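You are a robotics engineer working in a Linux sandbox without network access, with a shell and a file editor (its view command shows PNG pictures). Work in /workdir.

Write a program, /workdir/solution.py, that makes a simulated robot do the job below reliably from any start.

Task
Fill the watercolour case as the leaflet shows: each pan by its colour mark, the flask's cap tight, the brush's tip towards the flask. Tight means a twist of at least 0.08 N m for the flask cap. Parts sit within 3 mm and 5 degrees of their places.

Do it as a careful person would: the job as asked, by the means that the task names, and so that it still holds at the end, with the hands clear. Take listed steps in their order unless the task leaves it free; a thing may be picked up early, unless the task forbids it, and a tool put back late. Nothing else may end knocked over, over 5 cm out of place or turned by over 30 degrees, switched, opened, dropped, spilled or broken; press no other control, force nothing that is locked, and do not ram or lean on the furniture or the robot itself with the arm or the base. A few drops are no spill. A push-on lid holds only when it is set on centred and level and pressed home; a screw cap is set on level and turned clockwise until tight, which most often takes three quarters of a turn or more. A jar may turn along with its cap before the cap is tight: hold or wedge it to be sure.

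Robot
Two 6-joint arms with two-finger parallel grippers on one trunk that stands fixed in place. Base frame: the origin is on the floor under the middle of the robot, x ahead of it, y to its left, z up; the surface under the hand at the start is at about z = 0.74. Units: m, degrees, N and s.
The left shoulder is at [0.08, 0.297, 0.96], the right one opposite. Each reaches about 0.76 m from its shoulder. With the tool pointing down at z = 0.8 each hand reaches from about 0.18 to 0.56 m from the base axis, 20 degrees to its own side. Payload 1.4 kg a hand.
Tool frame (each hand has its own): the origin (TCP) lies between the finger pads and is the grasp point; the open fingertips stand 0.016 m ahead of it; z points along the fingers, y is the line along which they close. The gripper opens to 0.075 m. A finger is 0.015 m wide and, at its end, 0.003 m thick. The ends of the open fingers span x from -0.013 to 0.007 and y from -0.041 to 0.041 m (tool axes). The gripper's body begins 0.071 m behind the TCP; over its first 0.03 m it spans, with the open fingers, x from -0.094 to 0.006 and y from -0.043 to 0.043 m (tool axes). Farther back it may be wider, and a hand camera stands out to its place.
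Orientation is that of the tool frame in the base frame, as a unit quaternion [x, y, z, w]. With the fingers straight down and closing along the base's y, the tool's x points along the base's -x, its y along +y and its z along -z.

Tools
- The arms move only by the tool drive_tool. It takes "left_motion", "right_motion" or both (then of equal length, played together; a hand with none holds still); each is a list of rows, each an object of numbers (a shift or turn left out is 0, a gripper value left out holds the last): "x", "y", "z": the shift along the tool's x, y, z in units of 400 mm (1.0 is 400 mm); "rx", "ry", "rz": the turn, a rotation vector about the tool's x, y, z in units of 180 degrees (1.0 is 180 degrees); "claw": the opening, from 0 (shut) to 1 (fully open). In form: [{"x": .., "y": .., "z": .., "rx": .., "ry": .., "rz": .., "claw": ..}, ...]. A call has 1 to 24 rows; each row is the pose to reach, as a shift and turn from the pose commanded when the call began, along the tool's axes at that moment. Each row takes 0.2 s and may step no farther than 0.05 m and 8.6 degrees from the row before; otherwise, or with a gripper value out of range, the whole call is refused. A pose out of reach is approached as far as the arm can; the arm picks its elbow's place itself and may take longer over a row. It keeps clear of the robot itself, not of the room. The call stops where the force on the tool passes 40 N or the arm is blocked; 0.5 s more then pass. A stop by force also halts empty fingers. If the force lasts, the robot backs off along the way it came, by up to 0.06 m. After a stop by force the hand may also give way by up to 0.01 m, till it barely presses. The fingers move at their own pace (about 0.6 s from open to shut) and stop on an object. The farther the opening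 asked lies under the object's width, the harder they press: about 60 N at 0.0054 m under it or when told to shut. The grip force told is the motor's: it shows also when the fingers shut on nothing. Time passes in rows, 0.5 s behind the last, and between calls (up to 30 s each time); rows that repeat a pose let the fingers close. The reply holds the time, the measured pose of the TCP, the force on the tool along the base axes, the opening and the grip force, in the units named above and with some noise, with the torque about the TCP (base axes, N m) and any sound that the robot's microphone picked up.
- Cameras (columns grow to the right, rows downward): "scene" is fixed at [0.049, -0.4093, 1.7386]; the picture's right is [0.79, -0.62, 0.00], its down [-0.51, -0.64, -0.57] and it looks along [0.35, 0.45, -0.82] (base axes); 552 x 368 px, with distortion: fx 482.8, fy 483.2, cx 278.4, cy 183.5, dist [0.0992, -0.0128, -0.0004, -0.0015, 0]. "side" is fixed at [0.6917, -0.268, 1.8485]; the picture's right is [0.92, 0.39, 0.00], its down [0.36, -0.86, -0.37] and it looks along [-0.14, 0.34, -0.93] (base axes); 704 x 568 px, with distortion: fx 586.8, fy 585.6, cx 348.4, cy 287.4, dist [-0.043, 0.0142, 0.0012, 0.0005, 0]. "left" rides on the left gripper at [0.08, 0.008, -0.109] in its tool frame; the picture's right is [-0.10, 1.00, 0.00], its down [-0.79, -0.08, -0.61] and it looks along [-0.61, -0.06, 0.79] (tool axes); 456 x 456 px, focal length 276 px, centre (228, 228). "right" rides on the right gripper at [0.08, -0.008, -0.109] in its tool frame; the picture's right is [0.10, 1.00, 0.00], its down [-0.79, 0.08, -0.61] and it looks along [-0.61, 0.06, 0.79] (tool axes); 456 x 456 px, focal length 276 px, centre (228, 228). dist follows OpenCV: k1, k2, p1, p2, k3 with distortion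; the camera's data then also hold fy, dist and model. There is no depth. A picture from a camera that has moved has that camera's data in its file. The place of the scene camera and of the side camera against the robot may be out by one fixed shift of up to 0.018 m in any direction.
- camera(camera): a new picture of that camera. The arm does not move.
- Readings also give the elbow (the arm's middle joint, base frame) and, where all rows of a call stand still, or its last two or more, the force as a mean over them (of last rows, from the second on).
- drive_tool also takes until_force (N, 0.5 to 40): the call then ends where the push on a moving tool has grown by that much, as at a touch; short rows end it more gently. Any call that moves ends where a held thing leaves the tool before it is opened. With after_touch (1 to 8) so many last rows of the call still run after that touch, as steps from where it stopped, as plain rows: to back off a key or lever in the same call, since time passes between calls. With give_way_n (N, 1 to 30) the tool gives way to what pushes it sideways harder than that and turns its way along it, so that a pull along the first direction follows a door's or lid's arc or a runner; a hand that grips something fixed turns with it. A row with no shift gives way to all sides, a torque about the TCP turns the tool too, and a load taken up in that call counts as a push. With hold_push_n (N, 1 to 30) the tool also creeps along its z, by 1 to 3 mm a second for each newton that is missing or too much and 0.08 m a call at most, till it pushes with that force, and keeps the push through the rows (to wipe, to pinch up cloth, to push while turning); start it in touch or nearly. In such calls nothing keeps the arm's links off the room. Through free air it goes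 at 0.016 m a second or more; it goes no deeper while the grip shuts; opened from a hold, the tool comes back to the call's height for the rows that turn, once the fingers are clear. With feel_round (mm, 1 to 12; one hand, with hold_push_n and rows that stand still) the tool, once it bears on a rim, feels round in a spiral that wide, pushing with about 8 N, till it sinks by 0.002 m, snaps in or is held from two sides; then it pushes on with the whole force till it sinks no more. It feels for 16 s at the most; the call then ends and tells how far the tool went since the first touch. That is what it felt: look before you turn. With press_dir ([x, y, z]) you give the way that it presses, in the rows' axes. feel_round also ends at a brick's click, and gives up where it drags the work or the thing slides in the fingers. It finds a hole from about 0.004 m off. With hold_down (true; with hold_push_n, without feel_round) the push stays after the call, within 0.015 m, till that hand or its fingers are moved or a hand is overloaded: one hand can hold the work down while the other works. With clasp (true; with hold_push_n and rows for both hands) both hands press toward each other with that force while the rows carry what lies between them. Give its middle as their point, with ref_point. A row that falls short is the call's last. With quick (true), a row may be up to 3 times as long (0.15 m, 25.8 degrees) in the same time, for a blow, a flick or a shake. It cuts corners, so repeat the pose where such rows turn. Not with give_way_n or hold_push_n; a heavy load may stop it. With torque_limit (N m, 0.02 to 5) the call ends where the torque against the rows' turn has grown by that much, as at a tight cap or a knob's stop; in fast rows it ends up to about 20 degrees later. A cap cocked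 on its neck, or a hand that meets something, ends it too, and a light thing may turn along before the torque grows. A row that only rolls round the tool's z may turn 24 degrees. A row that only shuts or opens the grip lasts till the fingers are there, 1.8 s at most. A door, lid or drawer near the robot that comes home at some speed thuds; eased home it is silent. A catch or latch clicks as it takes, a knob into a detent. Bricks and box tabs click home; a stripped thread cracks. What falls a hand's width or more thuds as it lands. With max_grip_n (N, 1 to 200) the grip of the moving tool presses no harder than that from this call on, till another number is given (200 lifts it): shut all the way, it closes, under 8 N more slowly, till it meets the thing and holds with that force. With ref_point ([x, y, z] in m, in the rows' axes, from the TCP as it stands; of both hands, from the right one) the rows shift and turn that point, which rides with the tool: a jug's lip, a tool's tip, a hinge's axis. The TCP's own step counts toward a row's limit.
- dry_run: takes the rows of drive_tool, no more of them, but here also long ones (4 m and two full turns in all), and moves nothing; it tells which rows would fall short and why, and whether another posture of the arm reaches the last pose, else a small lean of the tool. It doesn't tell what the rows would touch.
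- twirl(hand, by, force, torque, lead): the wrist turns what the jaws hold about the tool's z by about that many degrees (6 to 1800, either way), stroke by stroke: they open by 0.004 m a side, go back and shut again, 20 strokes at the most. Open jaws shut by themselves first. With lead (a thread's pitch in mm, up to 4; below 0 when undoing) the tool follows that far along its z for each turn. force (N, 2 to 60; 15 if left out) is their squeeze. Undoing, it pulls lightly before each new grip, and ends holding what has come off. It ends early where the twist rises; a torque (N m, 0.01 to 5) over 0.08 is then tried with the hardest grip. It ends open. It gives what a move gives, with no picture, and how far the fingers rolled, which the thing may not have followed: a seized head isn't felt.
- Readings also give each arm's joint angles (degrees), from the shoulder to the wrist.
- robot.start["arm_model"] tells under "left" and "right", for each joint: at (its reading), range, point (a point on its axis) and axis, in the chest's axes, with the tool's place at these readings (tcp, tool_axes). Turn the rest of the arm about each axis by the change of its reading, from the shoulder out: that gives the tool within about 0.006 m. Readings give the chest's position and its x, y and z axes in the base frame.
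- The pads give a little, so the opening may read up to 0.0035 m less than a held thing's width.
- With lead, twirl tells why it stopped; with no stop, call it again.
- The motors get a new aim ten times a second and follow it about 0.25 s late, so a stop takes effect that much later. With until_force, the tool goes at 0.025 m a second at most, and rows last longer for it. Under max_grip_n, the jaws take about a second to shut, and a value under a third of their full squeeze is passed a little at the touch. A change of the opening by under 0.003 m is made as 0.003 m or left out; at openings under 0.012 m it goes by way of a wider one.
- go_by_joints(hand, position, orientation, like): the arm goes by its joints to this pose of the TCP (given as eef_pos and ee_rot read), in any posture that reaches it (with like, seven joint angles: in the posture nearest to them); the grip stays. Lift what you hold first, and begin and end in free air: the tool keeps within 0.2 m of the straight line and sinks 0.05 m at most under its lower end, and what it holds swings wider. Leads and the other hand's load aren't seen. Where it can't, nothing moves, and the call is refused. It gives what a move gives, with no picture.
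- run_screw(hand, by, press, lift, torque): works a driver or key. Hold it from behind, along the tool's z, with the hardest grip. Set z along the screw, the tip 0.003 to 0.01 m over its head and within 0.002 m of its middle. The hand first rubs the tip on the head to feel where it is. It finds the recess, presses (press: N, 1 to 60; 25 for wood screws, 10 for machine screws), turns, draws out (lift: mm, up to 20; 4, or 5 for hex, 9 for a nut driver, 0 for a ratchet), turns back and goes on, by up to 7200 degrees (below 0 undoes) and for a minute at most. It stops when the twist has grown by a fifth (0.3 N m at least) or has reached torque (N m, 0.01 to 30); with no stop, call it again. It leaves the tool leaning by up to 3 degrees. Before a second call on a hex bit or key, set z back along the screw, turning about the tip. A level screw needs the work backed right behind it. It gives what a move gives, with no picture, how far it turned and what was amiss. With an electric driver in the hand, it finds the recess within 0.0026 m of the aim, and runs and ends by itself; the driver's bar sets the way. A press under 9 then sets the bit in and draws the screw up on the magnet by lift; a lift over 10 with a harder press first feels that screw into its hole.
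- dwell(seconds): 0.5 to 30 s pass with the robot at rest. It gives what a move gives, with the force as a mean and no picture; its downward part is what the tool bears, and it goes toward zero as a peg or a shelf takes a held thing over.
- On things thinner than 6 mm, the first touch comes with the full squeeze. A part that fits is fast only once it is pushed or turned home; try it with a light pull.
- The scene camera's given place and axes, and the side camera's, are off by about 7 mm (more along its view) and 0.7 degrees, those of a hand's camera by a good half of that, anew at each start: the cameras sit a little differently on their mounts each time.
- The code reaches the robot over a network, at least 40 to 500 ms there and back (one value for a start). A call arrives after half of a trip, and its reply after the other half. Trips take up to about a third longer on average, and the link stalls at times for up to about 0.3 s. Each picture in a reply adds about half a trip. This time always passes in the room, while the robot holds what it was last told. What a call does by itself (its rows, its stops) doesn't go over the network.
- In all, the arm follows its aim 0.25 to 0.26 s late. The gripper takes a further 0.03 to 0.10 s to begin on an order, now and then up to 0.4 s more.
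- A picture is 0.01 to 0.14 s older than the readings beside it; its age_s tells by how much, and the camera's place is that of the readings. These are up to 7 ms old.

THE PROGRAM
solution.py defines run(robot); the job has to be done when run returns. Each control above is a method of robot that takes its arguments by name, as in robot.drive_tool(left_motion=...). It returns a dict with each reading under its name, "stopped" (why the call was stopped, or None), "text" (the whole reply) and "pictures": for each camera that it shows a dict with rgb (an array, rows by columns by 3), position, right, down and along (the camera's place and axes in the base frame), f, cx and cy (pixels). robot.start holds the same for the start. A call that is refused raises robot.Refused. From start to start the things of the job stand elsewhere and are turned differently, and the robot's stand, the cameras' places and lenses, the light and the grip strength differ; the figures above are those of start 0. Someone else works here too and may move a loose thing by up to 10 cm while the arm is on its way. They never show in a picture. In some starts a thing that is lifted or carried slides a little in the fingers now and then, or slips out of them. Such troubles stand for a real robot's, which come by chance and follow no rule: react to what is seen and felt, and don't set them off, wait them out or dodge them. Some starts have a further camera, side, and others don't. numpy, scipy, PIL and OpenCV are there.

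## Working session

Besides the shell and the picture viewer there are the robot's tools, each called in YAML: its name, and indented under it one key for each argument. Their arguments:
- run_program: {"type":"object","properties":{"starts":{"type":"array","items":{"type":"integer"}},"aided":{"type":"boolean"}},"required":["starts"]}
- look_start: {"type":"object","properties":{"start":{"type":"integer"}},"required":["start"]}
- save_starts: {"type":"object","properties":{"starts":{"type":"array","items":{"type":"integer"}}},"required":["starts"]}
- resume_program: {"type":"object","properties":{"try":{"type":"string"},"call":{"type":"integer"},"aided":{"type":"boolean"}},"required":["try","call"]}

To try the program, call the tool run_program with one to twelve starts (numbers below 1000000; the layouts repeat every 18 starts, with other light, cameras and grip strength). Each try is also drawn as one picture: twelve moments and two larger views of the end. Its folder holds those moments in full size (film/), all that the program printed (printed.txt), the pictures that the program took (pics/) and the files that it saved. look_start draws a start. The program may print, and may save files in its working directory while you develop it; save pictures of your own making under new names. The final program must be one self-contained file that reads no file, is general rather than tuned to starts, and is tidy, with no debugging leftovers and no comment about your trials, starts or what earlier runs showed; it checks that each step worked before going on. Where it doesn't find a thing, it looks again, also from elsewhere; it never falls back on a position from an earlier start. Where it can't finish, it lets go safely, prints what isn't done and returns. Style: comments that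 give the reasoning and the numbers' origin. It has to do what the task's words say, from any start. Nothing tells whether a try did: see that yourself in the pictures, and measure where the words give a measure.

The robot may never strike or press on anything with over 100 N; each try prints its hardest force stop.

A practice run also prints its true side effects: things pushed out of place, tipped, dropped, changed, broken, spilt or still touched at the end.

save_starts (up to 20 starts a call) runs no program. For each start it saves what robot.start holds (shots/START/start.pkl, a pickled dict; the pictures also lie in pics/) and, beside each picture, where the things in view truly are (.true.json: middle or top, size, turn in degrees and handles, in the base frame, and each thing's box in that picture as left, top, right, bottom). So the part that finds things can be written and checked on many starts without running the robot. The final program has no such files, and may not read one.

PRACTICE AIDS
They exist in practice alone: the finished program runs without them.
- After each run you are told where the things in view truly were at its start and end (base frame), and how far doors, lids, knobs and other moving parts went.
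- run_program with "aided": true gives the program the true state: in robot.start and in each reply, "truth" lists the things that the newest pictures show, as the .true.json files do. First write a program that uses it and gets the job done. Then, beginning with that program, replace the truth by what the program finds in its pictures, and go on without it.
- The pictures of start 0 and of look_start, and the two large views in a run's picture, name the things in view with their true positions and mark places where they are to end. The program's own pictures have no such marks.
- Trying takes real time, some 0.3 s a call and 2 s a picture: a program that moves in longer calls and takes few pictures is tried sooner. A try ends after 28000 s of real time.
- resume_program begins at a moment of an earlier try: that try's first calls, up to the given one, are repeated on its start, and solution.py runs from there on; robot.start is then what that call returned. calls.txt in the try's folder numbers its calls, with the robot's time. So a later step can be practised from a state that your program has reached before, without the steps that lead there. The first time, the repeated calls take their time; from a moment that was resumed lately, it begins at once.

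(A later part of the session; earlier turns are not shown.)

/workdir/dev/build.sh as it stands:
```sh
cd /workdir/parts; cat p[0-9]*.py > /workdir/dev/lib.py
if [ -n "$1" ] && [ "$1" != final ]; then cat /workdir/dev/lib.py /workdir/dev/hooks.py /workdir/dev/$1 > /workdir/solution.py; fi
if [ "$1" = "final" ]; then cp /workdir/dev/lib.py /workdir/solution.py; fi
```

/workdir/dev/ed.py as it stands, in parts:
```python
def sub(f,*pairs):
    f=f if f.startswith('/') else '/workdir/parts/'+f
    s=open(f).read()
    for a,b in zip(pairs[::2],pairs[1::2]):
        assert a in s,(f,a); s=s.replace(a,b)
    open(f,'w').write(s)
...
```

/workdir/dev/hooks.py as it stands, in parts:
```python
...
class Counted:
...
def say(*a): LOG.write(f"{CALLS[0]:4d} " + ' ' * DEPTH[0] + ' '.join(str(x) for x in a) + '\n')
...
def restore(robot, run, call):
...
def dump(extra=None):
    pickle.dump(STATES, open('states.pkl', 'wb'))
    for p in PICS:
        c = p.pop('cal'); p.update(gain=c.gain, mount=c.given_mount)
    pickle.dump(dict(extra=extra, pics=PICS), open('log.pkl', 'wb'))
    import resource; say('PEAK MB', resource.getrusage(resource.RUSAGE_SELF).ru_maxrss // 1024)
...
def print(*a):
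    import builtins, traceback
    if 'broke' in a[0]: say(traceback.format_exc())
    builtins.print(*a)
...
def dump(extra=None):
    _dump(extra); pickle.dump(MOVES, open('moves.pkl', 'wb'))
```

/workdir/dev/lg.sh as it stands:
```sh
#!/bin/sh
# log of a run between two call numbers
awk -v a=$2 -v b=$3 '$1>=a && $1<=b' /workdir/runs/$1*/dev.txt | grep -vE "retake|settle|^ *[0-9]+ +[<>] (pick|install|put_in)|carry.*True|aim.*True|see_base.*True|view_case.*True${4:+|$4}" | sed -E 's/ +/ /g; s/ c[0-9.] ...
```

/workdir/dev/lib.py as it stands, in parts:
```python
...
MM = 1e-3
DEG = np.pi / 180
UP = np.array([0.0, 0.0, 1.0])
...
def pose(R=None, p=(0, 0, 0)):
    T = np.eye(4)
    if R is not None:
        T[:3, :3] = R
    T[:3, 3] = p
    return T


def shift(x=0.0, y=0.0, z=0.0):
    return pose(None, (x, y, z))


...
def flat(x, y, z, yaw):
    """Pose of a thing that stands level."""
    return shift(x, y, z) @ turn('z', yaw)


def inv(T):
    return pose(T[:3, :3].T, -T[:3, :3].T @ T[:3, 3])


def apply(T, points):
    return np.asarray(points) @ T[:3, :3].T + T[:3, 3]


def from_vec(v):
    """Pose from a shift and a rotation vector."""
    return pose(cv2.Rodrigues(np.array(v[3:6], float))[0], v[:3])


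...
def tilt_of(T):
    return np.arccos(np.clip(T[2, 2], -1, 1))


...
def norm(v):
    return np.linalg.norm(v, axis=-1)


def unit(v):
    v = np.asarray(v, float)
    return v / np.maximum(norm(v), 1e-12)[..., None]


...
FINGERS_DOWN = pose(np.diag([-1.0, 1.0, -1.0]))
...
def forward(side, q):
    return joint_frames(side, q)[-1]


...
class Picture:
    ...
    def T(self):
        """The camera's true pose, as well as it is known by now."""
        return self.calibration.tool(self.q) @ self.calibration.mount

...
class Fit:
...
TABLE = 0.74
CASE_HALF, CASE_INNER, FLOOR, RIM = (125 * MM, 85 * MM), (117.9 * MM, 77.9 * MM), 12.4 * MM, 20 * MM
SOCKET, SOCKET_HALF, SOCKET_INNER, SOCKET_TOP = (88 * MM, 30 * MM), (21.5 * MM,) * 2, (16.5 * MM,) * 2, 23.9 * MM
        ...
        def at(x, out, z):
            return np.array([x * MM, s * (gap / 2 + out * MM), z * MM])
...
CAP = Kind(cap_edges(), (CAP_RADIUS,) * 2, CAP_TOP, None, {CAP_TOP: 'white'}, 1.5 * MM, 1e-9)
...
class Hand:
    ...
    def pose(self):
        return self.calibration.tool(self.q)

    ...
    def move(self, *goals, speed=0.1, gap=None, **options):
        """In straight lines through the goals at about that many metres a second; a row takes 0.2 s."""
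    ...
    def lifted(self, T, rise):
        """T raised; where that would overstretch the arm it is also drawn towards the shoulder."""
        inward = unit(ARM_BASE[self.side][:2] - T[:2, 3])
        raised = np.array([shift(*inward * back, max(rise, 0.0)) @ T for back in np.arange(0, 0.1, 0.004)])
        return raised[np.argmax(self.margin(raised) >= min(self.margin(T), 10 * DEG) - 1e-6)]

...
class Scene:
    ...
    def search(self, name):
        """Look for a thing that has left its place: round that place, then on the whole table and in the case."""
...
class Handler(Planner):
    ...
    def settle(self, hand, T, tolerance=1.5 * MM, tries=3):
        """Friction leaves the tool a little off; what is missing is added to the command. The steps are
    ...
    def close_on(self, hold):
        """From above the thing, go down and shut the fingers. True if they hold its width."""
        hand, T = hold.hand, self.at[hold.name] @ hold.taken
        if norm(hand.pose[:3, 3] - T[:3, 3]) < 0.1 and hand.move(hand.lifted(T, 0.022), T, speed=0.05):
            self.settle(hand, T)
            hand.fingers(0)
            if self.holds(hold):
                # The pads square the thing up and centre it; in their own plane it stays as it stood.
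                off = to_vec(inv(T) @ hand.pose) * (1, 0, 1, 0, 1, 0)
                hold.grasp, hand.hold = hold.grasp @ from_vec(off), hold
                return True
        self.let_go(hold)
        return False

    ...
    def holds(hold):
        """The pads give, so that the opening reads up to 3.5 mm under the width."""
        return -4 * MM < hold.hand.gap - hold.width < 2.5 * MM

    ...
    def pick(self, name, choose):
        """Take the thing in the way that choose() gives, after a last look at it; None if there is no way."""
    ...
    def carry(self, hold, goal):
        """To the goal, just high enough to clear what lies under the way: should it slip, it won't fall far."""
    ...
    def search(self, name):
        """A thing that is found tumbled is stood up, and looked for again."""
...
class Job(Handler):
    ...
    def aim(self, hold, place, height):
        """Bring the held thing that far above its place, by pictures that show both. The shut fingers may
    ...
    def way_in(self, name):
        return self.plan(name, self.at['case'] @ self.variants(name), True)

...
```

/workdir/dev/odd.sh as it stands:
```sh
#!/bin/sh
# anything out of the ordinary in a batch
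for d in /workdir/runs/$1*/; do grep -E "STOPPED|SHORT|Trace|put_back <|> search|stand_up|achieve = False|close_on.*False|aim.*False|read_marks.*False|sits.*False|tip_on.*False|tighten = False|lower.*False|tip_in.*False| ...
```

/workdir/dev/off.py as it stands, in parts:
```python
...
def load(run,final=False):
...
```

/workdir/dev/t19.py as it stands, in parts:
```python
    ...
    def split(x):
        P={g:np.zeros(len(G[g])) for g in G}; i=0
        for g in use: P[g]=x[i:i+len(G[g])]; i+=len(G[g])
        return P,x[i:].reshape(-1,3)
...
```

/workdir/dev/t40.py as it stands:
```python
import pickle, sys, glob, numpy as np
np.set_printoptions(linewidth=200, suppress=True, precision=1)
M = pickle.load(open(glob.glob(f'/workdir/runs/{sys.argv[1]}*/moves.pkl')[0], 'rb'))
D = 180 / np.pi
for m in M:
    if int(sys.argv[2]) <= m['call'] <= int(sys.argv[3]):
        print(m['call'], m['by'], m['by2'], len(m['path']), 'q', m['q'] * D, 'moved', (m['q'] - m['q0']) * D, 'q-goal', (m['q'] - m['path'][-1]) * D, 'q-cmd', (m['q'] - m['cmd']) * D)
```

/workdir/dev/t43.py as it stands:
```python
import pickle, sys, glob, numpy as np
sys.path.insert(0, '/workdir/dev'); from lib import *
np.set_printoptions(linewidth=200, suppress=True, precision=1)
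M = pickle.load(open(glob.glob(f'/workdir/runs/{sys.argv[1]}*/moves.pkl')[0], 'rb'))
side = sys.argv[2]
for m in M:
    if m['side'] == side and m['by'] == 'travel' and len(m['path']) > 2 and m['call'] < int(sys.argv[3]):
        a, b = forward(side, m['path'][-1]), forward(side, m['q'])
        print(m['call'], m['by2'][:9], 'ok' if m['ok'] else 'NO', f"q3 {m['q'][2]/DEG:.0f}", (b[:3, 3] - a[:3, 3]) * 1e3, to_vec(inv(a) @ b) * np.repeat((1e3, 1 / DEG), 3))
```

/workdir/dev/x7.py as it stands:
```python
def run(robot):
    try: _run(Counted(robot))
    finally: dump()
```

```bash
cd /workdir; grep -h "twist" runs/055_start143/dev.txt runs/055_start151/dev.txt | sed -E 's/ +/ /g; s/way[0-9]+\([-0-9.,]+\)//' | cut -c1-70; sh dev/lg.sh 055_start150 300 335 "see_held" 140; sh dev/lg.sh 055_start150 506 515 "True" 140; awk '$1>=440 && $1<=462' runs/055_start148/dev.txt | sed -E 's/ +/ /g' | cut -c1-130; python dev/t40.py 055_start148 444 460 | sed -E 's/ +/ /g'
```

```text
 403 twist right  = False 0.02 0.0281
 407 twist right  = False 0.04 0.0281
 411 twist right  = False 0.01 0.0281
 415 twist right  = False 0.0 0.0281
 419 twist right  = False 0.05 0.0281
 423 twist right  = False 0.06 0.0281
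 427 twist right  = False 0.0 0.0278
 440 twist right  = True 0.06 0.0275
 447 twist right  = True 0.2 0.0278
 355 twist right  = False 0.04 0.0272
 359 twist right  = False 0.03 0.0276
 364 twist right  = False 0.01 0.0276
 370 twist right  = False 0.02 0.028
 375 twist right  = False 0.02 0.028
 380 twist right  = False 0.04 0.028
 384 twist right  = False 0.03 0.028
 398 twist right  = True 0.06 0.028
 405 twist right  = True 0.2 0.0276
 308 tip_in <green left w32 l5 g30.9> (412.0,49.5,11.5,2.7) 0 = True [-1.8 1.2 3.7 0.4 0.1 -0.1]
 311 sits p85 green = False fit43/0.64 [-0.5 -1. 0.3 0. 0.2 0.5] true(407,51,18,3,t0)
 313 sits p86 green = False fit54/0.81 [ 1.3 -0.7 1. 0.1 1. 0.4] true(407,51,18,3,t0)
 315 sits p87 green = False fit29/0.43 [-1.7 0.4 0.2 0. -0.2 -0.1] true(407,51,18,3,t0)
 319 see_askew p89 green 15.0m 261.8m = True green(408.4,52.2,18.0,-176.8)t1true(407,51,18,3,t0)
 324 close_on <green left w32 l5 g30.9> = True 
 332 tip_in <green left w32 l5 g30.9> (411.3,49.3,11.5,-177.3) 0 = True [-0.3 0.3 -0.1 -0.1 0.4 0. ]
 335 sits p92 green = True fit66/0.99 [ 0. -0.7 0.1 0.2 -0.1 -0.2] true(410,50,12,3,t0)
 335 < achieve = True 
 335 CHECKPOINT achieve ('green',) t=742.3 cpu=61
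 335 > achieve brown
 509 sits p113 yellow = False fit55/0.81 [-0.8 0.7 0.1 0. -0.8 0.1] true(449,1,12,-178,t0)
 511 < inspect = None 
 513 PEAK MB 459
 441 see_base p96 (88.0,30.0,-689.6,0.0) = True (366.8,-84.4,0.8,-10.2)true(366,-86,0,-10,t0)
 441 sits p96 cap = True fit34/0.85 [-0.2 -0.2 -0.1 -0. -0.1 0. ] true(458,-72,50,-131,t0)
 441 < tighten = True 
 441 < put_in = True 
 441 < install = True 
 441 < achieve = True 
 441 CHECKPOINT achieve ('cap',) t=905.8 cpu=63
 441 > achieve brush
 441 > install brush
 441 > pick brush 
 444 see p97 brush 20.0m 209.4m = True (727.3,-348.9,18.1,-71.5)true(723,-348,12,-71,t0)
 445 settle right (714.7,-336.3,27.5,81.5) = 18.0m [ 7.2 1.9 16.4]
 449 close_on <brush right w10 lean41 c4.3 gap32.0> = False 
 451 see p98 brush 20.0m 209.4m = True (729.1,-351.5,17.9,-70.8)true(725,-351,11,-71,t18)
 455 settle right (716.4,-339.0,27.3,82.2) = 4.5m [4.1 0.2 1.6]
 456 close_on <brush right w10 lean41 c4.3 gap8.5> = True 
 457 see_held <brush right w10 lean41 c4.3 gap8.5> p99 = True [-0.3 -0.1 0.4 0. 0.4 -0.1]
 458 < pick = <brush right w10 lean41 c4.3 gap8.5> 
 458 > put_in <brush right w10 lean41 c4.3 gap8.5>
 460 carry <brush right w10 lean41 c4.3 gap8.5> (340.7,-138.6,48.8,-10.2) = True 
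 461 see_held <brush right w10 lean41 c4.3 gap8.5> p100 = True [-0. 0. 0. 0. -0. -0.]
 461 see_base p100 (-16.1,-58.0,-716.0,0.0) = True (365.7,-84.0,-1.1,-10.0)true(366,-86,0,-10,t0)
 461 aim <brush right w10 lean41 c4.3 gap8.5> (-16.1,-58.0,-716.0,0.0) 24.0m = True 
445 move close_on 6 q [ -8.6 70.2 53.1 12.4 7.9 -68.4] moved [-0.4 4.1 -0.4 -6.1 1.2 0.4] q-goal [ 0.2 -1.3 0.2 -1.2 0.3 -0.3] q-cmd [ 0.2 -2. 0.3 -0.9 0.3 -0.3]
448 move rise 5 q [ -8.5 66.8 49.8 17.4 8.5 -68.6] moved [ 0. -4.1 -2.2 6. 0. -0.1] q-goal [ 0. 0.4 -0.5 -0.1 0. -0.1] q-cmd [ 0. 1.1 -0. -0.4 0. -0.1]
450 travel pick 4 q [ -8.6 66.6 50.9 19.8 7.6 -68.2] moved [-0.1 -0.3 1.1 2.2 -1. 0.4] q-goal [ 0.1 -0.1 -1. 0.3 -0. -0. ] q-cmd [ 0.1 -0.8 -1.5 0.7 -0. -0. ]
452 move close_on 7 q [ -9.1 72.3 50.7 14.6 8.5 -67.5] moved [-0.5 5.7 -0.2 -5.1 0.9 0.7] q-goal [ 0. -0.2 -0.2 -0.1 0.2 -0.2] q-cmd [ 0. -0.9 -0.1 0.2 0.2 -0.2]
458 move rise 3 q [ -9.2 69.3 54.3 12.7 9. -67.7] moved [ 0. -2.4 0.2 3.2 0.1 -0. ] q-goal [ 0. 0.5 0.2 0.2 0.1 -0. ] q-cmd [ 0. 1.2 0.5 -0.1 0.1 -0. ]
460 travel carry 18 q [ 30.9 21. 122.6 27.2 -6.1 -39.9] moved [ 40.1 -48.3 68.3 14.5 -15.2 27.8] q-goal [ 0.2 0.1 0. 0. 0.1 -0.3] q-cmd [ 0.1 -0.6 -0.5 0.4 0.1 -0.2]
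```

```bash
cd /workdir/dev; cat > e1.py <<'EOF'
from ed import *
sub('p7_job.py', '''        if norm(hand.pose[:3, 3] - T[:3, 3]) < 0.1 and hand.move(hand.lifted(T, 0.022), T, speed=0.05):
''', '''        above = hand.lifted(T @ shift(y=-0.022 * T[2, 1]), 0.022)          # midway between the fingers, even if rolled
        if norm(hand.pose[:3, 3] - T[:3, 3]) < 0.1 and hand.move(above, T, speed=0.05):
''')
EOF
python e1.py; sh build.sh x7.py; awk 'length>120' lib.py
```

```text
(no output)
```

run_program:
  starts: [166,152,153,154,155,156]
  aided: true

```text
start 166: the program ran to its end; ended at 1132 s after 593 calls; force stops 0; side effects: none; picture: runs/056_start166/film.png
truly, at the start (base frame, m): watercolour case middle [0.594, -0.059, 0.752], turned -8.0 degrees; pan insert middle [0.675, 0.167, 0.751], turned 8.0 degrees; paint pan middle [0.288, -0.217, 0.747], turned -106.0 degrees; paint pan middle [0.341, 0.013, 0.747], turned -25.0 degrees; paint pan middle [0.528, 0.388, 0.747], turned -19.0 degrees; paint pan middle [0.478, -0.415, 0.747], turned 21.0 degrees; paint pan middle [0.46, 0.119, 0.747], turned 86.0 degrees; paint pan middle [0.577, -0.235, 0.747], turned -59.0 degrees; paint pan middle [0.413, -0.275, 0.747], turned -150.0 degrees; paint pan middle [0.549, 0.107, 0.747], turned 98.0 degrees; water flask middle [0.48, -0.292, 0.764], turned -72.0 degrees; wash brush middle [0.723, -0.348, 0.757], turned -71.0 degrees; flask cap middle [0.577, -0.371, 0.747], turned 7.0 degrees
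truly, at the end (base frame, m): watercolour case middle [0.369, -0.085, 0.752], turned -1.0 degrees; pan insert middle [0.339, -0.066, 0.763], turned -1.0 degrees; paint pan middle [0.286, -0.039, 0.759], turned -2.0 degrees; paint pan middle [0.322, -0.04, 0.759], turned -1.0 degrees; paint pan middle [0.358, -0.041, 0.759], turned -1.0 degrees; paint pan middle [0.394, -0.042, 0.759], turned 179.0 degrees; paint pan middle [0.284, -0.089, 0.759], turned -2.0 degrees; paint pan middle [0.32, -0.09, 0.759], turned -2.0 degrees; paint pan middle [0.356, -0.091, 0.759], turned 178.0 degrees; paint pan middle [0.392, -0.091, 0.759], turned -2.0 degrees; water flask middle [0.458, -0.057, 0.776], turned 87.0 degrees; wash brush middle [0.353, -0.143, 0.764], turned -2.0 degrees; flask cap middle [0.458, -0.057, 0.797], turned -153.0 degrees
The case is filled.

start 152: the program ran to its end; ended at 882 s after 444 calls; force stops 0; side effects: none; picture: runs/056_start152/film.png
truly, at the start (base frame, m): watercolour case middle [0.471, -0.151, 0.752], turned -86.0 degrees; pan insert middle [0.691, 0.159, 0.751], turned -179.0 degrees; paint pan middle [0.462, -0.419, 0.747], turned -94.0 degrees; paint pan middle [0.289, 0.002, 0.747], turned 130.0 degrees; paint pan middle [0.3, 0.088, 0.747], turned 168.0 degrees; paint pan middle [0.446, -0.574, 0.747], turned 64.0 degrees; paint pan middle [0.388, 0.036, 0.747], turned -1.0 degrees; paint pan middle [0.281, -0.341, 0.747], turned -146.0 degrees; paint pan middle [0.328, -0.428, 0.747], turned 134.0 degrees; paint pan middle [0.502, 0.111, 0.747], turned 136.0 degrees; water flask middle [0.517, -0.325, 0.764], turned -145.0 degrees; wash brush middle [0.59, -0.364, 0.757], turned -90.0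 degrees; flask cap middle [0.44, -0.477, 0.747], turned -30.0 degrees
truly, at the end (base frame, m): watercolour case middle [0.471, -0.151, 0.752], turned -86.0 degrees; pan insert middle [0.487, -0.119, 0.763], turned -86.0 degrees; paint pan middle [0.508, -0.064, 0.759], turned -86.0 degrees; paint pan middle [0.511, -0.1, 0.759], turned 94.0 degrees; paint pan middle [0.513, -0.136, 0.759], turned -86.0 degrees; paint pan middle [0.515, -0.172, 0.759], turned 94.0 degrees; paint pan middle [0.458, -0.067, 0.759], turned -87.0 degrees; paint pan middle [0.461, -0.103, 0.759], turned -87.0 degrees; paint pan middle [0.463, -0.138, 0.759], turned 93.0 degrees; paint pan middle [0.466, -0.174, 0.759], turned -86.0 degrees; water flask middle [0.506, -0.237, 0.776], turned -178.0 degrees; wash brush middle [0.412, -0.138, 0.764], turned -87.0 degrees; flask cap middle [0.506, -0.237, 0.797], turned 158.0 degrees
The case is filled.

start 153: the program ran to its end; ended at 933 s after 480 calls; force stops 0; side effects: none; picture: runs/056_start153/film.png
truly, at the start (base frame, m): watercolour case middle [0.6, 0.014, 0.752], turned -19.0 degrees; pan insert middle [0.591, 0.251, 0.751], turned -12.0 degrees; paint pan middle [0.391, -0.184, 0.747], turned -122.0 degrees; paint pan middle [0.345, 0.266, 0.747], turned 86.0 degrees; paint pan middle [0.463, 0.42, 0.747], turned 20.0 degrees; paint pan middle [0.296, -0.289, 0.747], turned -30.0 degrees; paint pan middle [0.404, 0.281, 0.747], turned -16.0 degrees; paint pan middle [0.382, 0.04, 0.747], turned -83.0 degrees; paint pan middle [0.414, -0.245, 0.747], turned -23.0 degrees; paint pan middle [0.348, 0.358, 0.747], turned -5.0 degrees; water flask middle [0.55, -0.147, 0.764], turned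 170.0 degrees; wash brush middle [0.663, -0.202, 0.757], turned -119.0 degrees; flask cap middle [0.538, -0.225, 0.747], turned 153.0 degrees
truly, at the end (base frame, m): watercolour case middle [0.38, 0.042, 0.752], turned -75.0 degrees; pan insert middle [0.39, 0.075, 0.763], turned -74.0 degrees; paint pan middle [0.399, 0.134, 0.759], turned -75.0 degrees; paint pan middle [0.409, 0.099, 0.759], turned 105.0 degrees; paint pan middle [0.418, 0.064, 0.759], turned -75.0 degrees; paint pan middle [0.428, 0.029, 0.759], turned -75.0 degrees; paint pan middle [0.351, 0.121, 0.759], turned -75.0 degrees; paint pan middle [0.361, 0.086, 0.759], turned 105.0 degrees; paint pan middle [0.37, 0.051, 0.759], turned 105.0 degrees; paint pan middle [0.38, 0.016, 0.759], turned -73.0 degrees; water flask middle [0.432, -0.036, 0.776], turned -75.0 degrees; wash brush middle [0.32, 0.041, 0.764], turned -75.0 degrees; flask cap middle [0.432, -0.036, 0.797], turned -33.0 degrees
The case is filled.

start 154: the program ran to its end; ended at 882 s after 430 calls; force stops 0; side effects: none; picture: runs/056_start154/film.png
truly, at the start (base frame, m): watercolour case middle [0.533, -0.101, 0.752], turned -19.0 degrees; pan insert middle [0.599, 0.159, 0.751], turned -108.0 degrees; paint pan middle [0.344, -0.226, 0.747], turned -67.0 degrees; paint pan middle [0.459, 0.122, 0.747], turned -81.0 degrees; paint pan middle [0.323, 0.244, 0.747], turned -74.0 degrees; paint pan middle [0.382, -0.287, 0.747], turned 57.0 degrees; paint pan middle [0.404, 0.092, 0.747], turned -146.0 degrees; paint pan middle [0.441, -0.281, 0.747], turned 32.0 degrees; paint pan middle [0.417, -0.349, 0.747], turned -140.0 degrees; paint pan middle [0.245, 0.094, 0.747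], turned 97.0 degrees; water flask middle [0.519, -0.294, 0.764], turned -100.0 degrees; wash brush middle [0.595, -0.346, 0.757], turned -113.0 degrees; flask cap middle [0.492, -0.398, 0.747], turned -79.0 degrees; brush rest middle [0.598, -0.339, 0.748], turned -113.0 degrees
truly, at the end (base frame, m): watercolour case middle [0.398, -0.085, 0.752], turned -50.0 degrees; pan insert middle [0.393, -0.049, 0.763], turned -50.0 degrees; paint pan middle [0.377, 0.008, 0.759], turned -50.0 degrees; paint pan middle [0.4, -0.02, 0.759], turned -50.0 degrees; paint pan middle [0.423, -0.048, 0.759], turned -50.0 degrees; paint pan middle [0.446, -0.075, 0.759], turned 130.0 degrees; paint pan middle [0.339, -0.024, 0.759], turned 130.0 degrees; paint pan middle [0.362, -0.052, 0.759], turned 130.0 degrees; paint pan middle [0.384, -0.079, 0.759], turned 130.0 degrees; paint pan middle [0.408, -0.107, 0.759], turned 130.0 degrees; water flask middle [0.477, -0.133, 0.776], turned 129.0 degrees; wash brush middle [0.342, -0.109, 0.764], turned -50.0 degrees; flask cap middle [0.477, -0.133, 0.797], turned 171.0 degrees
The case is filled.

start 155: the program ran to its end; ended at 1014 s after 438 calls; force stops 0; side effects: none; picture: runs/056_start155/film.png
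truly, at the start (base frame, m): watercolour case middle [0.601, -0.021, 0.752], turned 147.0 degrees; pan insert middle [0.626, 0.294, 0.751], turned -105.0 degrees; paint pan middle [0.506, -0.268, 0.747], turned 163.0 degrees; paint pan middle [0.411, 0.108, 0.747], turned 59.0 degrees; paint pan middle [0.482, 0.32, 0.747], turned -1.0 degrees; paint pan middle [0.499, -0.389, 0.747], turned -30.0 degrees; paint pan middle [0.49, 0.167, 0.747], turned -59.0 degrees; paint pan middle [0.628, -0.213, 0.747], turned -78.0 degrees; paint pan middle [0.331, -0.203, 0.747], turned -7.0 degrees; paint pan middle [0.333, 0.141, 0.747], turned 118.0 degrees; water flask middle [0.569, -0.264, 0.764], turned 34.0 degrees; wash brush middle [0.668, -0.31, 0.757], turned -126.0 degrees; flask cap middle [0.543, -0.334, 0.747], turned 8.0 degrees
truly, at the end (base frame, m): watercolour case middle [0.366, -0.012, 0.752], turned 178.0 degrees; pan insert middle [0.395, -0.032, 0.763], turned 178.0 degrees; paint pan middle [0.448, -0.058, 0.759], turned 178.0 degrees; paint pan middle [0.412, -0.057, 0.759], turned -2.0 degrees; paint pan middle [0.377, -0.056, 0.759], turned 178.0 degrees; paint pan middle [0.341, -0.055, 0.759], turned -2.0 degrees; paint pan middle [0.45, -0.008, 0.759], turned 178.0 degrees; paint pan middle [0.414, -0.007, 0.759], turned -2.0 degrees; paint pan middle [0.378, -0.007, 0.759], turned -2.0 degrees; paint pan middle [0.341, -0.005, 0.759], turned -2.0 degrees; water flask middle [0.277, -0.039, 0.776], turned 87.0 degrees; wash brush middle [0.385, 0.045, 0.764], turned 178.0 degrees; flask cap middle [0.277, -0.039, 0.797], turned 176.0 degrees
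The case is filled.

start 156: the program ran to its end; ended at 982 s after 484 calls; force stops 0; side effects: none; picture: runs/056_start156/film.png
truly, at the start (base frame, m): watercolour case middle [0.528, 0.024, 0.752], turned 6.0 degrees; pan insert middle [0.592, 0.222, 0.751], turned 0.0 degrees; paint pan middle [0.541, -0.201, 0.747], turned -59.0 degrees; paint pan middle [0.484, 0.366, 0.747], turned -102.0 degrees; paint pan middle [0.33, 0.382, 0.747], turned -53.0 degrees; paint pan middle [0.441, -0.316, 0.747], turned 160.0 degrees; paint pan middle [0.432, 0.153, 0.747], turned 125.0 degrees; paint pan middle [0.362, -0.142, 0.747], turned -146.0 degrees; paint pan middle [0.412, -0.207, 0.747], turned 110.0 degrees; paint pan middle [0.363, 0.297, 0.747], turned 29.0 degrees; water flask middle [0.493, -0.115, 0.764], turned -83.0 degrees; wash brush middle [0.615, -0.193, 0.757], turned -63.0 degrees; flask cap middle [0.562, -0.307, 0.747], turned -80.0 degrees
truly, at the end (base frame, m): watercolour case middle [0.369, -0.026, 0.752], turned -62.0 degrees; pan insert middle [0.37, 0.01, 0.763], turned -62.0 degrees; paint pan middle [0.367, 0.069, 0.759], turned -62.0 degrees; paint pan middle [0.385, 0.037, 0.759], turned -62.0 degrees; paint pan middle [0.401, 0.005, 0.759], turned -62.0 degrees; paint pan middle [0.418, -0.027, 0.759], turned 118.0 degrees; paint pan middle [0.324, 0.045, 0.759], turned 118.0 degrees; paint pan middle [0.34, 0.013, 0.759], turned -62.0 degrees; paint pan middle [0.357, -0.018, 0.759], turned 118.0 degrees; paint pan middle [0.374, -0.05, 0.759], turned 118.0 degrees; water flask middle [0.437, -0.089, 0.776], turned 28.0 degrees; wash brush middle [0.311, -0.041, 0.764], turned -61.0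 degrees; flask cap middle [0.437, -0.089, 0.797], turned 121.0 degrees
The case is filled.
```

```bash
cd /workdir; sh dev/odd.sh 056 | cut -c1-250; for f in runs/056_start*/dev.txt; do grep -B1 "close_on <brush" $f | sed -E 's/ +/ /g' | cut -c1-80;  grep -A4 "lower <brush" $f | grep -E "sits .* brush" | sed -E 's/ +/ /g; s/c[0-9.]+ gap[0-9.]+//; s/\([-0-9.,]+\) / /' | cut -c1-60; done
```

```text
056_start152: 86 search insert; 145 lower insert; 175 sits yellow; 289 see black; 338 see cap; 338 see cap; 338 search cap; 410 STOPPED drive_tool; 416 STOPPED drive_tool;
056_start153: 229 tip_in purple; 258 tip_in blue; 431 STOPPED drive_tool; 443 STOPPED drive_tool; 471 sits brush;
056_start154: 197 sits red; 387 STOPPED drive_tool; 403 STOPPED drive_tool;
056_start155: 302 close_on black; 304 see black; 399 STOPPED drive_tool; 405 STOPPED drive_tool; 435 sits yellow;
056_start156: 374 tip_on cap; 448 STOPPED drive_tool; 454 STOPPED drive_tool;
056_start166: 180 tip_in yellow; 229 sits red; 288 tip_in green; 296 tip_in green; 304 tip_in green; 312 sits green; 346 tip_in black; 414 tip_on cap; 441 tip_on cap; 468 tip_on cap; 549 STOPPED drive_tool; 558 STOPPED drive_tool; 590 sits cap;
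 427 settle right (588.8,-351.8,28.3,-89.8) = 1.4m [0.3 1.1 0.8]
 428 close_on <brush right w10 lean10 c1.0 gap8.5> = True 
 440 sits p97 brush = True fit64/0.89 [-0.5 0.2 0.6 -0. -0.3
 458 settle right (654.1,-213.6,31.1,-29.4) = 2.3m [ 1.1 0.1 -2. ]
 459 close_on <brush right w10 lean28 c2.9 gap8.6> = True 
 471 sits p97 brush = False fit56/0.78 [-0.2 0. 0.5 0.1 0.8 
 473 sits p98 brush = True fit60/0.98 [ 0. 0.3 0.6 0. -0.5 -
 413 settle right (591.7,-351.0,27.8,-22.2) = 1.5m [0. 0.1 1.5]
 414 close_on <brush right w10 lean14 c1.2 gap8.6> = True 
 427 sits p94 brush = True fit72/1.00 [-1.1 -0.3 0.2 -0. -0.
 419 settle right (659.9,-317.1,30.7,-36.2) = 2.4m [ 1.1 -0.4 -2.1]
 420 close_on <brush right w10 lean28 c3.2 gap8.6> = True 
 433 sits p97 brush = True fit70/0.97 [-1.4 -0.4 0.4 0. 1. 0
 467 settle right (608.3,-184.2,28.0,-153.1) = 0.8m [-0.1 0.2 0.8]
 468 close_on <brush right w10 lean14 c1.7 gap8.7> = True 
 480 sits p99 brush = True fit71/0.99 [ 1.4 -0.1 0.4 0. -0.8
 571 settle right (711.8,-334.2,28.5,81.0) = 1.2m [0.9 0. 0.8]
 572 close_on <brush right w10 lean41 c4.3 gap8.6> = True 
 588 sits p108 brush = True fit69/0.96 [ 1.4 -0.2 0.5 -0.1 -
```

```bash
cd /workdir; grep -E "^ *[0-9]+ +(left|right) (True|False)" runs/056_start166/dev.txt | sed -E 's/ +/ /g' | cut -c1-200; awk '$1>=168 && $1<=500' runs/056_start166/dev.txt | grep -E "tip_in|tip_on|close_on|sits|put_back" | sed -E 's/ +/ /g; s/ c[0-9.]+ gap[0-9.]+//; s/ lean/ l/; s/\[ /[/' | cut -c1-115; for s in left right; do python dev/t43.py 056_start166 $s 2000 | sed -E 's/\[ */[/g; s/\]//; s/ +/ /g' | awk '$1>150{printf "%s:%.0f ", $1, $8}'; echo; done
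```

```text
 77 left True 7 off [ 0.4 0.4 0.3 -2.3 -0.6 -0.5] mount [ 4.5 4.1 2.5 -0.1 -0.1 -0.5] base [-9.2 2.2 2.3 0.1 -0.6] rms [1.3 0.9 1.2 0.1 0.2 0.1]
 77 right True 7 off [-0. 0.2 0.3 1.6 0.4 -0.8] mount [-5.8 -3.2 3. 0.3 0.5 0.1] base [ 6.8 0.2 -1.1 -0.5 -0.5] rms [1.4 0.8 0.7 0.1 0.1 0.1]
 126 left True 11 off [ 0.3 0.6 0.4 -2.5 -0.5 -0.5] mount [ 4.4 4. 2.5 -0.2 -0.1 -0.5] base [-8.9 3.9 2.4 -0. -0.7] rms [1.1 0.9 1.1 0.1 0.2 0.1]
 126 right True 11 off [-0. 0.4 0.5 1.4 0.3 -1. ] mount [-5.9 -3. 3. 0.4 0.6 0. ] base [ 7.2 0.1 -0.6 -0.4 -0.7] rms [1.2 0.7 0.8 0.1 0.2 0.1]
 170 close_on <yellow right w21 l0> = True 
 180 tip_in <yellow right w21 l0> (285.1,-35.4,10.8,178.9) 0 = False [-0.3 0.9 7. 0.6 0.5 0.3]
 188 tip_in <yellow right w21 l0> (285.6,-37.1,11.5,178.9) 1 = True [0.4 0.6 0.6 0.7 0.2 0.1]
 191 sits p59 yellow = True fit65/0.96 [0.1 0.6 0.2 -0.2 0.2 0.4] true(285,-39,12,-1,t0)
 198 close_on <orange right w21 l0> = True 
 207 tip_in <orange right w21 l0> (321.5,-37.3,11.0,-1.4) 0 = True [0.4 0. 1.3 0.3 0.1 -0.1]
 210 sits p63 orange = True fit67/0.99 [0.4 0.5 0. -0.1 0.1 -0.3] true(323,-40,12,-2,t0)
 216 close_on <red left w32 l10> = True 
 226 tip_in <red left w32 l10> (359.0,-38.0,11.1,-1.3) 0 = True [-0.3 0.3 0.8 -0.1 -0.4 0.1]
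 229 sits p67 red = False fit41/0.73 [-0.1 -0.2 -0.3 -0. 0.8 0.1] true(357,-41,12,-1,t0)
 231 sits p68 red = True fit68/1.00 [-0.1 -0.7 -0.2 -0.3 0.2 -0. ] true(357,-41,12,-1,t0)
 237 close_on <purple right w21 l0> = True 
 247 tip_in <purple right w21 l0> (392.8,-37.6,11.3,178.9) 0 = True [0.2 2.5 1.2 0.6 0.2 0.1]
 250 sits p72 purple = True fit68/1.00 [-0.2 0.7 -0.2 0.2 -0.1 0. ] true(393,-42,12,179,t0)
 259 close_on <blue left w21 l5> = True 
 268 tip_in <blue left w21 l5> (284.3,-87.4,11.3,-1.1) 0 = True [-0.3 -1.4 1.2 -0.5 0.2 -0. ]
 271 sits p76 blue = True fit63/0.93 [0.1 -0.8 -0.1 0.3 0.2 0.3] true(285,-90,12,-1,t0)
 278 close_on <green right w32 l20> = True 
 288 tip_in <green right w32 l20> (320.4,-87.4,10.5,-1.1) 0 = False [-0.1 1.6 7.7 0.5 0. 0.3]
 296 tip_in <green right w32 l20> (321.9,-88.9,10.9,-1.2) 1 = False [-1.8 -1.1 6.5 -0. 0.1 0.3]
 304 tip_in <green right w32 l20> (322.1,-89.2,11.1,-1.2) 2 = False [-1.7 3.1 6.9 0.9 0.4 0.3]
 309 tip_in <green right w32 l20> (321.6,-88.8,11.1,-0.9) 3 = True [-1.4 -0.2 2. 0.3 0.3 0.3]
 312 sits p83 green = False fit38/0.73 [0.3 -0.6 0.2 -0. 0.8 -0. ] true(322,-91,12,-1,t0)
 314 sits p84 green = True fit64/1.00 [0.7 -0.3 0.4 0.6 0.1 0.2] true(322,-91,12,-1,t0)
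 318 close_on <brown right w32 l0> = True 
 328 tip_in <brown right w32 l0> (356.0,-88.9,10.5,-0.7) 0 = True [-0.9 -0.5 2.9 -0.2 0.3 0. ]
 331 sits p88 brown = True fit65/0.97 [0.3 -0.1 -0.2 0.2 0.3 -0.2] true(356,-91,12,178,t0)
 338 close_on <black left w21 l20> = True 
 346 tip_in <black left w21 l20> (391.8,-90.0,11.5,178.4) 0 = False [-0.6 1.6 4.5 0.4 0.6 -0.2]
 351 tip_in <black left w21 l20> (393.7,-89.8,12.0,178.2) 1 = True [1. 0.4 3.9 -0.3 0.3 -0.2]
 354 sits p93 black = True fit59/0.95 [-0.3 0.1 -0.3 0.6 -0. -0.4] true(392,-92,12,-2,t0)
 363 close_on <flask right w32 l5> = True 
 374 tip_in <flask right w32 l5> (457.5,-52.1,12.5,178.9) 0 = True [0.4 1.4 -0.3 0.2 -0.5 -0. ]
 377 sits p97 flask = True fit76/0.94 [0.2 -0.1 0.5 0.4 -0.3 0.3] true(457,-57,12,88,t0)
 384 close_on <cap right w29 l0> = True 
 414 tip_on <cap right w29 l0> (455.8,-52.8,50.5,-151.1) 0 = False [-3.5 0.3 8.4 -0.1 0.5 0.2]
 441 tip_on <cap right w29 l0> (455.8,-53.4,50.9,-151.1) 1 = False [0.7 0. 8.7 -0.4 -0.1 0.2]
 468 tip_on <cap right w29 l0> (456.1,-53.2,50.9,-151.1) 2 = False [-3. 0.3 7.9 -0.2 0.6 0.2]
 495 tip_on <cap right w29 l0> (455.9,-53.3,50.5,-151.1) 3 = True [-1.1 1.2 4.9 -0.1 0.7 0.4]
163:0 213:1 219:0 230:1 233:0 253:-0 263:1 274:0 334:2 342:2 356:0 
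164:-2 174:-2 192:-2 201:-0 212:-0 234:-1 241:-1 252:0 275:-1 281:-2 313:-2 315:-1 321:-1 332:-0 357:0 368:-1 378:0 388:-3 568:-1 575:-3 589:-1 591:0 593:1 
```

```bash
cd /workdir; cat dev/off.py | head -30; python - <<'EOF'
import pickle
L = pickle.load(open('/workdir/runs/056_start166/log.pkl','rb'))['pics']
t = L[101]['truth']; t = t['things'] if isinstance(t, dict) else t
print([ {k: x[k] for k in ('name','centre','foot_top_z','yaw','tilt')} for x in t if 'flask' in x['name']])
EOF
awk '$1>=380 && $1<=442' runs/056_start166/dev.txt | grep -vE "^ *[0-9]+ +[<>]" | sed -E 's/ +/ /g; s/<cap[^>]*>//' | cut -c1-110
```

```text
from lib import *
import pickle,m,time,glob
np.set_printoptions(linewidth=200,suppress=True,precision=2)
MD=np.repeat((1e3,1/DEG),3)
def load(run,final=False):
    f=glob.glob(f'/workdir/runs/{run}*/log.pkl')[0]
    D=pickle.load(open(f,'rb')); out=[]
    last={e['side']:e['values'] for e in D['pics']}
    for k,e in enumerate(D['pics']):
        c=Calibration(e['side'],e['mount']); c.values=last[e['side']] if final else e['values']; c.values=c.values if len(c.values)==17 else np.r_[c.values[:12],0,0,c.values[12],0,0]; c.fingers=final or e.get('fingers'); c.views=[None]*7 if c.fingers else []; c.gain=e.get('gain',np.ones(3))
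        G=e['given']; p=Picture(dict(rgb=e['rgb'] if 'rgb' in e else cv2.imdecode(e['jpg'],1),right=G[:3,0],down=G[:3,1],along=G[:3,2],position=G[:3,3],f=276.2,cx=228,cy=228),c)
        p.clear=np.unpackbits(e['clear']).reshape(456,456).copy(); p.gap=e['gap']; p.number=k; p.at=e.get('at'); p.placed=e.get('placed'); p.truth=e.get('truth'); out.append(p)
    return out,D['extra']
def show(ps,items=None,scale=.75,cols=5,crop=(0,0,456,320),gain=1.3,out='/tmp/v.png'):
    ims=[]
    for k,p in enumerate(ps):
        im=m.overlay(p,items[k] if items else [],scale,crop); im=np.clip(im*float(gain),0,255).astype(np.uint8)
        cv2.putText(im,str(p.number),(4,16),0,.5,(0,255,255),1); ims.append(im)
    m.mont(ims,out,cols)
[{'name': 'water flask', 'centre': [0.458, -0.056, 0.776], 'foot_top_z': [0.752, 0.8], 'yaw': 89.0, 'tilt': 0}, {'name': 'flask cap', 'centre': [0.455, -0.056, 0.824], 'foot_top_z': [0.817, 0.831], 'yaw': -152.0, 'tilt': 1}]
 383 settle right (578.8,-367.7,20.3,0.0) = 1.7m [-1.1 0.2 -1.2]
 384 close_on  = True 
 385 see_held  p99 = True [ 0.6 0.3 -0.4 -0.1 0.1 0. ]
 388 carry  (458.1,-52.5,78.5,-151.4) = True 
 389 see_held  p100 = True [ 0. 0. 0. -0. 0. 0.]
 389 see_base p100 (88.0,30.0,-689.6,-150.0) = True (367.2,-81.0,0.1,-1.1)true(369,-85,0,-1,t0)
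 389 aim  (88.0,30.0,-689.6,-150.0) 28.0m = True 
 394 settle right (447.0,-58.5,75.2,120.3) 1.0m = 1.3m [-0.1 -0.1 -1.3]
 400 settle right (447.0,-58.5,75.2,120.3) 1.0m = 1.5m [-0.6 -0.2 -1.4]
 406 settle right (447.0,-58.5,75.2,120.3) 1.0m = 1.6m [-0.9 -0.5 -1.2]
 412 settle right (447.0,-58.5,75.2,120.3) 1.0m = 1.7m [-1.2 0. -1.1]
 414 tip_on  (455.8,-52.8,50.5,-151.1) 0 = False [-3.5 0.3 8.4 -0.1 0.5 0.2]
 416 see_held  p101 = True [ 0. 0. 0. -0. 0. 0.]
 416 see_base p101 (88.0,30.0,-689.6,-150.0) = True (367.3,-81.7,0.5,-1.1)true(369,-85,0,-1,t0)
 416 aim  (88.0,30.0,-689.6,-150.0) 28.0m = True 
 421 settle right (447.1,-59.2,75.4,120.3) 1.0m = 0.7m [-0.4 -0.1 -0.6]
 427 settle right (447.1,-59.2,75.4,120.3) 1.0m = 1.2m [0.8 0.3 0.8]
 433 settle right (447.1,-59.2,75.4,120.3) 1.0m = 1.5m [-0.4 -0.3 -1.4]
 439 settle right (447.1,-59.2,75.4,120.3) 1.0m = 1.5m [-0.3 -0.3 -1.5]
 441 tip_on  (455.8,-53.4,50.9,-151.1) 1 = False [ 0.7 0. 8.7 -0.4 -0.1 0.2]
```

```bash
cd /workdir/dev; cat > t44.py <<'EOF'
import re, glob, pickle, numpy as np, sys
from lib import *
np.set_printoptions(precision=1, suppress=True)
for f in sorted(glob.glob('/workdir/runs/0[345][0-9]_*/dev.txt')):
    if int(f.split('/')[3][:3]) < 37: continue
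    L = open(f).read().split('\n')
    i = next((i for i, l in enumerate(L) if 'carry <cap' in l and any('tip_on' in x for x in L[i:i + 16])), None)
    if i is None: continue
    try:
        pn = int(re.search(r' p(\d+) ', L[i + 1])[1])
        P = pickle.load(open(f.replace('dev.txt', 'log.pkl'), 'rb'))['pics']; e = P[pn]
        t = e['truth']; t = t['things'] if isinstance(t, dict) else t
        cap = next(x for x in t if x['name'] == 'flask cap'); fl = next(x for x in t if x['name'] == 'water flask')
        c = [float(x) for x in re.search(r'= True \(([^)]*)\)', L[i + 2])[1].split(',')]
    except Exception as ex: continue
    case = flat(c[0] * MM, c[1] * MM, TABLE + c[2] * MM, c[3] * DEG); neck = apply(case, (*SOCKET, FLOOR))
    est = e['at']['cap'][:3, 3] - neck
    true = np.r_[np.subtract(cap['centre'], fl['centre'])[:2], cap['foot_top_z'][0] - fl['foot_top_z'][0]]
    tool = forward(e['side'], e['q']); along = unit(-tool[:3, 0] * (1, 1, 0)); across = np.cross(UP, along)
    d = (true - est) / MM
    j = next((j for j in range(i, len(L)) if 'tip_on' in L[j] and 'True' in L[j]), len(L))
    hooks = sum(1 for l in L[i:j] if 'settle' in l and '1.0m =' in l)
    print(f.split('/')[3], e['side'][0], f"lean {tilt_of(tool @ FINGERS_DOWN)/DEG:.0f} along {d @ along:.1f} across {d @ across:.1f} z {d[2]:.1f} hooks {hooks}")
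EOF
python t44.py
```

```text
037_start118 r lean 1 along 0.7 across 0.1 z 0.2 hooks 1
037_start119 r lean 2 along -1.1 across 1.6 z -0.4 hooks 2
037_start120 r lean 1 along -1.4 across 0.5 z 1.5 hooks 1
037_start121 r lean 5 along -1.0 across 0.3 z -1.8 hooks 2
037_start122 r lean 2 along -0.5 across 0.5 z 0.2 hooks 1
037_start123 r lean 4 along -1.1 across 0.8 z -0.5 hooks 5
038_start127 r lean 1 along -3.1 across -1.0 z -2.0 hooks 4
039_start127 r lean 1 along -1.2 across -0.9 z -0.3 hooks 1
043_start124 r lean 3 along 0.3 across 1.5 z 0.5 hooks 5
043_start125 r lean 1 along 0.3 across -1.2 z -0.5 hooks 1
043_start126 r lean 2 along -1.7 across -0.1 z -0.3 hooks 1
043_start128 r lean 2 along -1.1 across -1.0 z 0.4 hooks 1
043_start129 r lean 0 along -1.1 across 1.0 z -1.1 hooks 1
043_start135 r lean 2 along 1.7 across -2.2 z -2.5 hooks 1
045_start132 r lean 2 along -0.5 across 1.6 z -1.3 hooks 2
045_start134 r lean 1 along -1.7 across -1.5 z -4.4 hooks 80
045_start136 r lean 1 along 0.5 across -0.2 z -1.9 hooks 1
049_start143 r lean 1 along -0.0 across -0.9 z -0.2 hooks 1
049_start144 r lean 1 along -0.5 across 0.1 z -0.4 hooks 1
049_start145 r lean 1 along -1.1 across -2.5 z -0.7 hooks 1
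049_start146 r lean 1 along 0.1 across -0.3 z 0.4 hooks 1
049_start147 r lean 1 along 0.1 across 0.7 z 0.1 hooks 1
049_start148 r lean 1 along -1.4 across 0.5 z 0.7 hooks 1
055_start143 r lean 0 along -0.4 across -1.0 z -0.4 hooks 1
055_start145 r lean 1 along -0.4 across -0.9 z 0.0 hooks 1
055_start148 r lean 1 along -1.4 across 0.2 z 0.7 hooks 2
055_start149 r lean 2 along 0.4 across -0.7 z -0.4 hooks 1
055_start150 r lean 2 along 0.1 across 0.9 z -1.5 hooks 2
055_start151 r lean 4 along 0.3 across -0.5 z -1.8 hooks 1
056_start152 r lean 0 along -0.3 across 0.8 z -0.6 hooks 1
056_start153 r lean 2 along -1.5 across -2.0 z -0.9 hooks 1
056_start154 r lean 1 along -0.6 across -0.8 z 1.2 hooks 1
056_start155 r lean 2 along -1.4 across 0.9 z -0.0 hooks 2
056_start156 r lean 1 along -0.8 across 0.5 z 1.6 hooks 8
056_start166 r lean 2 along -2.0 across -0.8 z 1.0 hooks 16
```

```bash
cd /workdir/dev; cat > x16.py <<'EOF'
def tip_var(self, hold, goal, along, draw, sidek):
    hand, neck = hold.hand, shift(z=self.ENTRY[CAP]) @ goal
    across = unit(hold.grasp[:3, 1] * (1, 1, 0)); ahead = unit(-hold.grasp[:3, 0] * (1, 1, 0))
    def held(side, out, up, tilt=0):
        change = np.r_[(side * out * across + up * UP + along * ahead) * MM, side * tilt * DEG * np.cross(UP, across)]
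        return neck @ from_vec(change) @ hold.grasp
    side = (1, -1)[sidek]
    hand.move(held(side, 7, 5), held(side, 7, -4.5), speed=0.03)
    neck0 = neck; neck = shift(z=hold.pose[2, 3] - neck[2, 3]) @ neck
    out = []
    def note():
        v = (inv(neck) @ hold.pose)[:3, 3] / MM; out.append(str(np.array([side * v @ across, v @ ahead, v[2]])))
    hand.move(shift(z=5 * MM) @ hand.pose, held(side, 4.5, 5, 18), held(side, 4.5, 0.7, 18), speed=0.04)
    self.settle(hand, held(side, 4.5, 0.7, 18), 1 * MM); note()
    for T in held(side, -draw, 0.7, 18), held(side, -draw, -2, 10), held(side, -draw, -4), held(side, 0, -7):
        hand.move(T, speed=0.02); note()
    ok = self.holds(hold) and hold.pose[2, 3] < neck[2, 3] - 2 * MM
    say('TIP', along, draw, side, ok, f'neck {(neck[2,3]-neck0[2,3])/MM:.1f}', ' '.join(out))
    return ok

def run(robot):
    robot = Counted(robot); job = restore(robot, '056_start166', 377)
    try:
        hold = job.pick('cap', lambda: job.way_in('cap'))
        hand, place = hold.hand, inv(job.at['case']) @ hold.goal
        height = job.ENTRY[CAP] + 18 * MM
        job.carry(hold, shift(z=height) @ hold.goal)
        job.aim(hold, place, height)
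        goal = job.at['case'] @ place
        for along in (-1.5, 0, 2, 3.5):
            for sidek in (0, 1):
                if tip_var(job, hold, goal, along, 1.5, sidek): return
                hand.move(shift(z=height - 8 * MM) @ goal @ hold.grasp, speed=0.05)
    finally: dump()
EOF
sh build.sh x16.py
```

```text
(no output)
```

resume_program:
  try: "056_start166"
  call: 377
  aided: true

```text
start 166: the program ran to its end; ended at 790 s after 32 calls; force stops 0; side effects: wc cap is still touched; wc flask is still touched; picture: runs/057_start166/film.png
truly, at the start (base frame, m): watercolour case middle [0.594, -0.059, 0.752], turned -8.0 degrees; pan insert middle [0.675, 0.167, 0.751], turned 8.0 degrees; paint pan middle [0.288, -0.217, 0.747], turned -106.0 degrees; paint pan middle [0.341, 0.013, 0.747], turned -25.0 degrees; paint pan middle [0.528, 0.388, 0.747], turned -19.0 degrees; paint pan middle [0.478, -0.415, 0.747], turned 21.0 degrees; paint pan middle [0.46, 0.119, 0.747], turned 86.0 degrees; paint pan middle [0.577, -0.235, 0.747], turned -59.0 degrees; paint pan middle [0.413, -0.275, 0.747], turned -150.0 degrees; paint pan middle [0.549, 0.107, 0.747], turned 98.0 degrees; water flask middle [0.48, -0.292, 0.764], turned -72.0 degrees; wash brush middle [0.723, -0.348, 0.757], turned -71.0 degrees; flask cap middle [0.577, -0.371, 0.747], turned 7.0 degrees
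truly, at the end (base frame, m): watercolour case middle [0.368, -0.085, 0.752], turned -1.0 degrees; pan insert middle [0.338, -0.066, 0.763], turned -1.0 degrees; paint pan middle [0.285, -0.04, 0.759], turned -2.0 degrees; paint pan middle [0.322, -0.041, 0.759], turned -1.0 degrees; paint pan middle [0.357, -0.042, 0.759], turned -2.0 degrees; paint pan middle [0.393, -0.042, 0.759], turned 178.0 degrees; paint pan middle [0.284, -0.09, 0.759], turned -2.0 degrees; paint pan middle [0.32, -0.09, 0.759], turned -2.0 degrees; paint pan middle [0.356, -0.091, 0.759], turned 178.0 degrees; paint pan middle [0.391, -0.092, 0.759], turned -2.0 degrees; water flask middle [0.454, -0.058, 0.779], turned 89.0 degrees; wash brush middle [0.723, -0.348, 0.757], turned -71.0 degrees; flask cap middle [0.477, -0.05, 0.804], turned -145.0 degrees; brush rest middle [0.72, -0.339, 0.748], turned -71.0 degrees; leaflet middle [0.896, -0.014, 0.873], turned -95.0 degrees
```

```bash
cd /workdir; grep -E "TIP|aim.*False" runs/057*/dev.txt | sed -E 's/ +/ /g; s/\[ /[/g' | cut -c1-260
```

```text
 395 TIP -1.5 1.5 1 False neck -1.7 [51.8 2.9 -29.5] [50.1 2.6 -21.7] [27.8 2.6 -4.8] [27.5 2.7 -1.3] [27. 1.7 -0.6]
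 402 TIP -1.5 1.5 -1 False neck -1.9 [4.5 -1.6 -0.1] [4.1 -1.9 0.4] [2.9 -1.7 0.4] [-1.1 -1.6 0.1] [-1.4 -1.6 -0. ]
 409 TIP 0 1.5 1 True neck -1.8 [60.4 4. -19.5] [58.7 3.6 -23. ] [18.6 4.8 -3.3] [19.9 4.4 -1.9] [19.9 3.5 -2.4]
```

```bash
cd /workdir/dev; sed -i 's/for along in (-1.5, 0, 2, 3.5):/for along in (0, 0, 1.5, 1.5, 3, 3):/; s/for sidek in (0, 1):/for sidek in (1,):/' x16.py; sh build.sh x16.py
```

```text
(no output)
```

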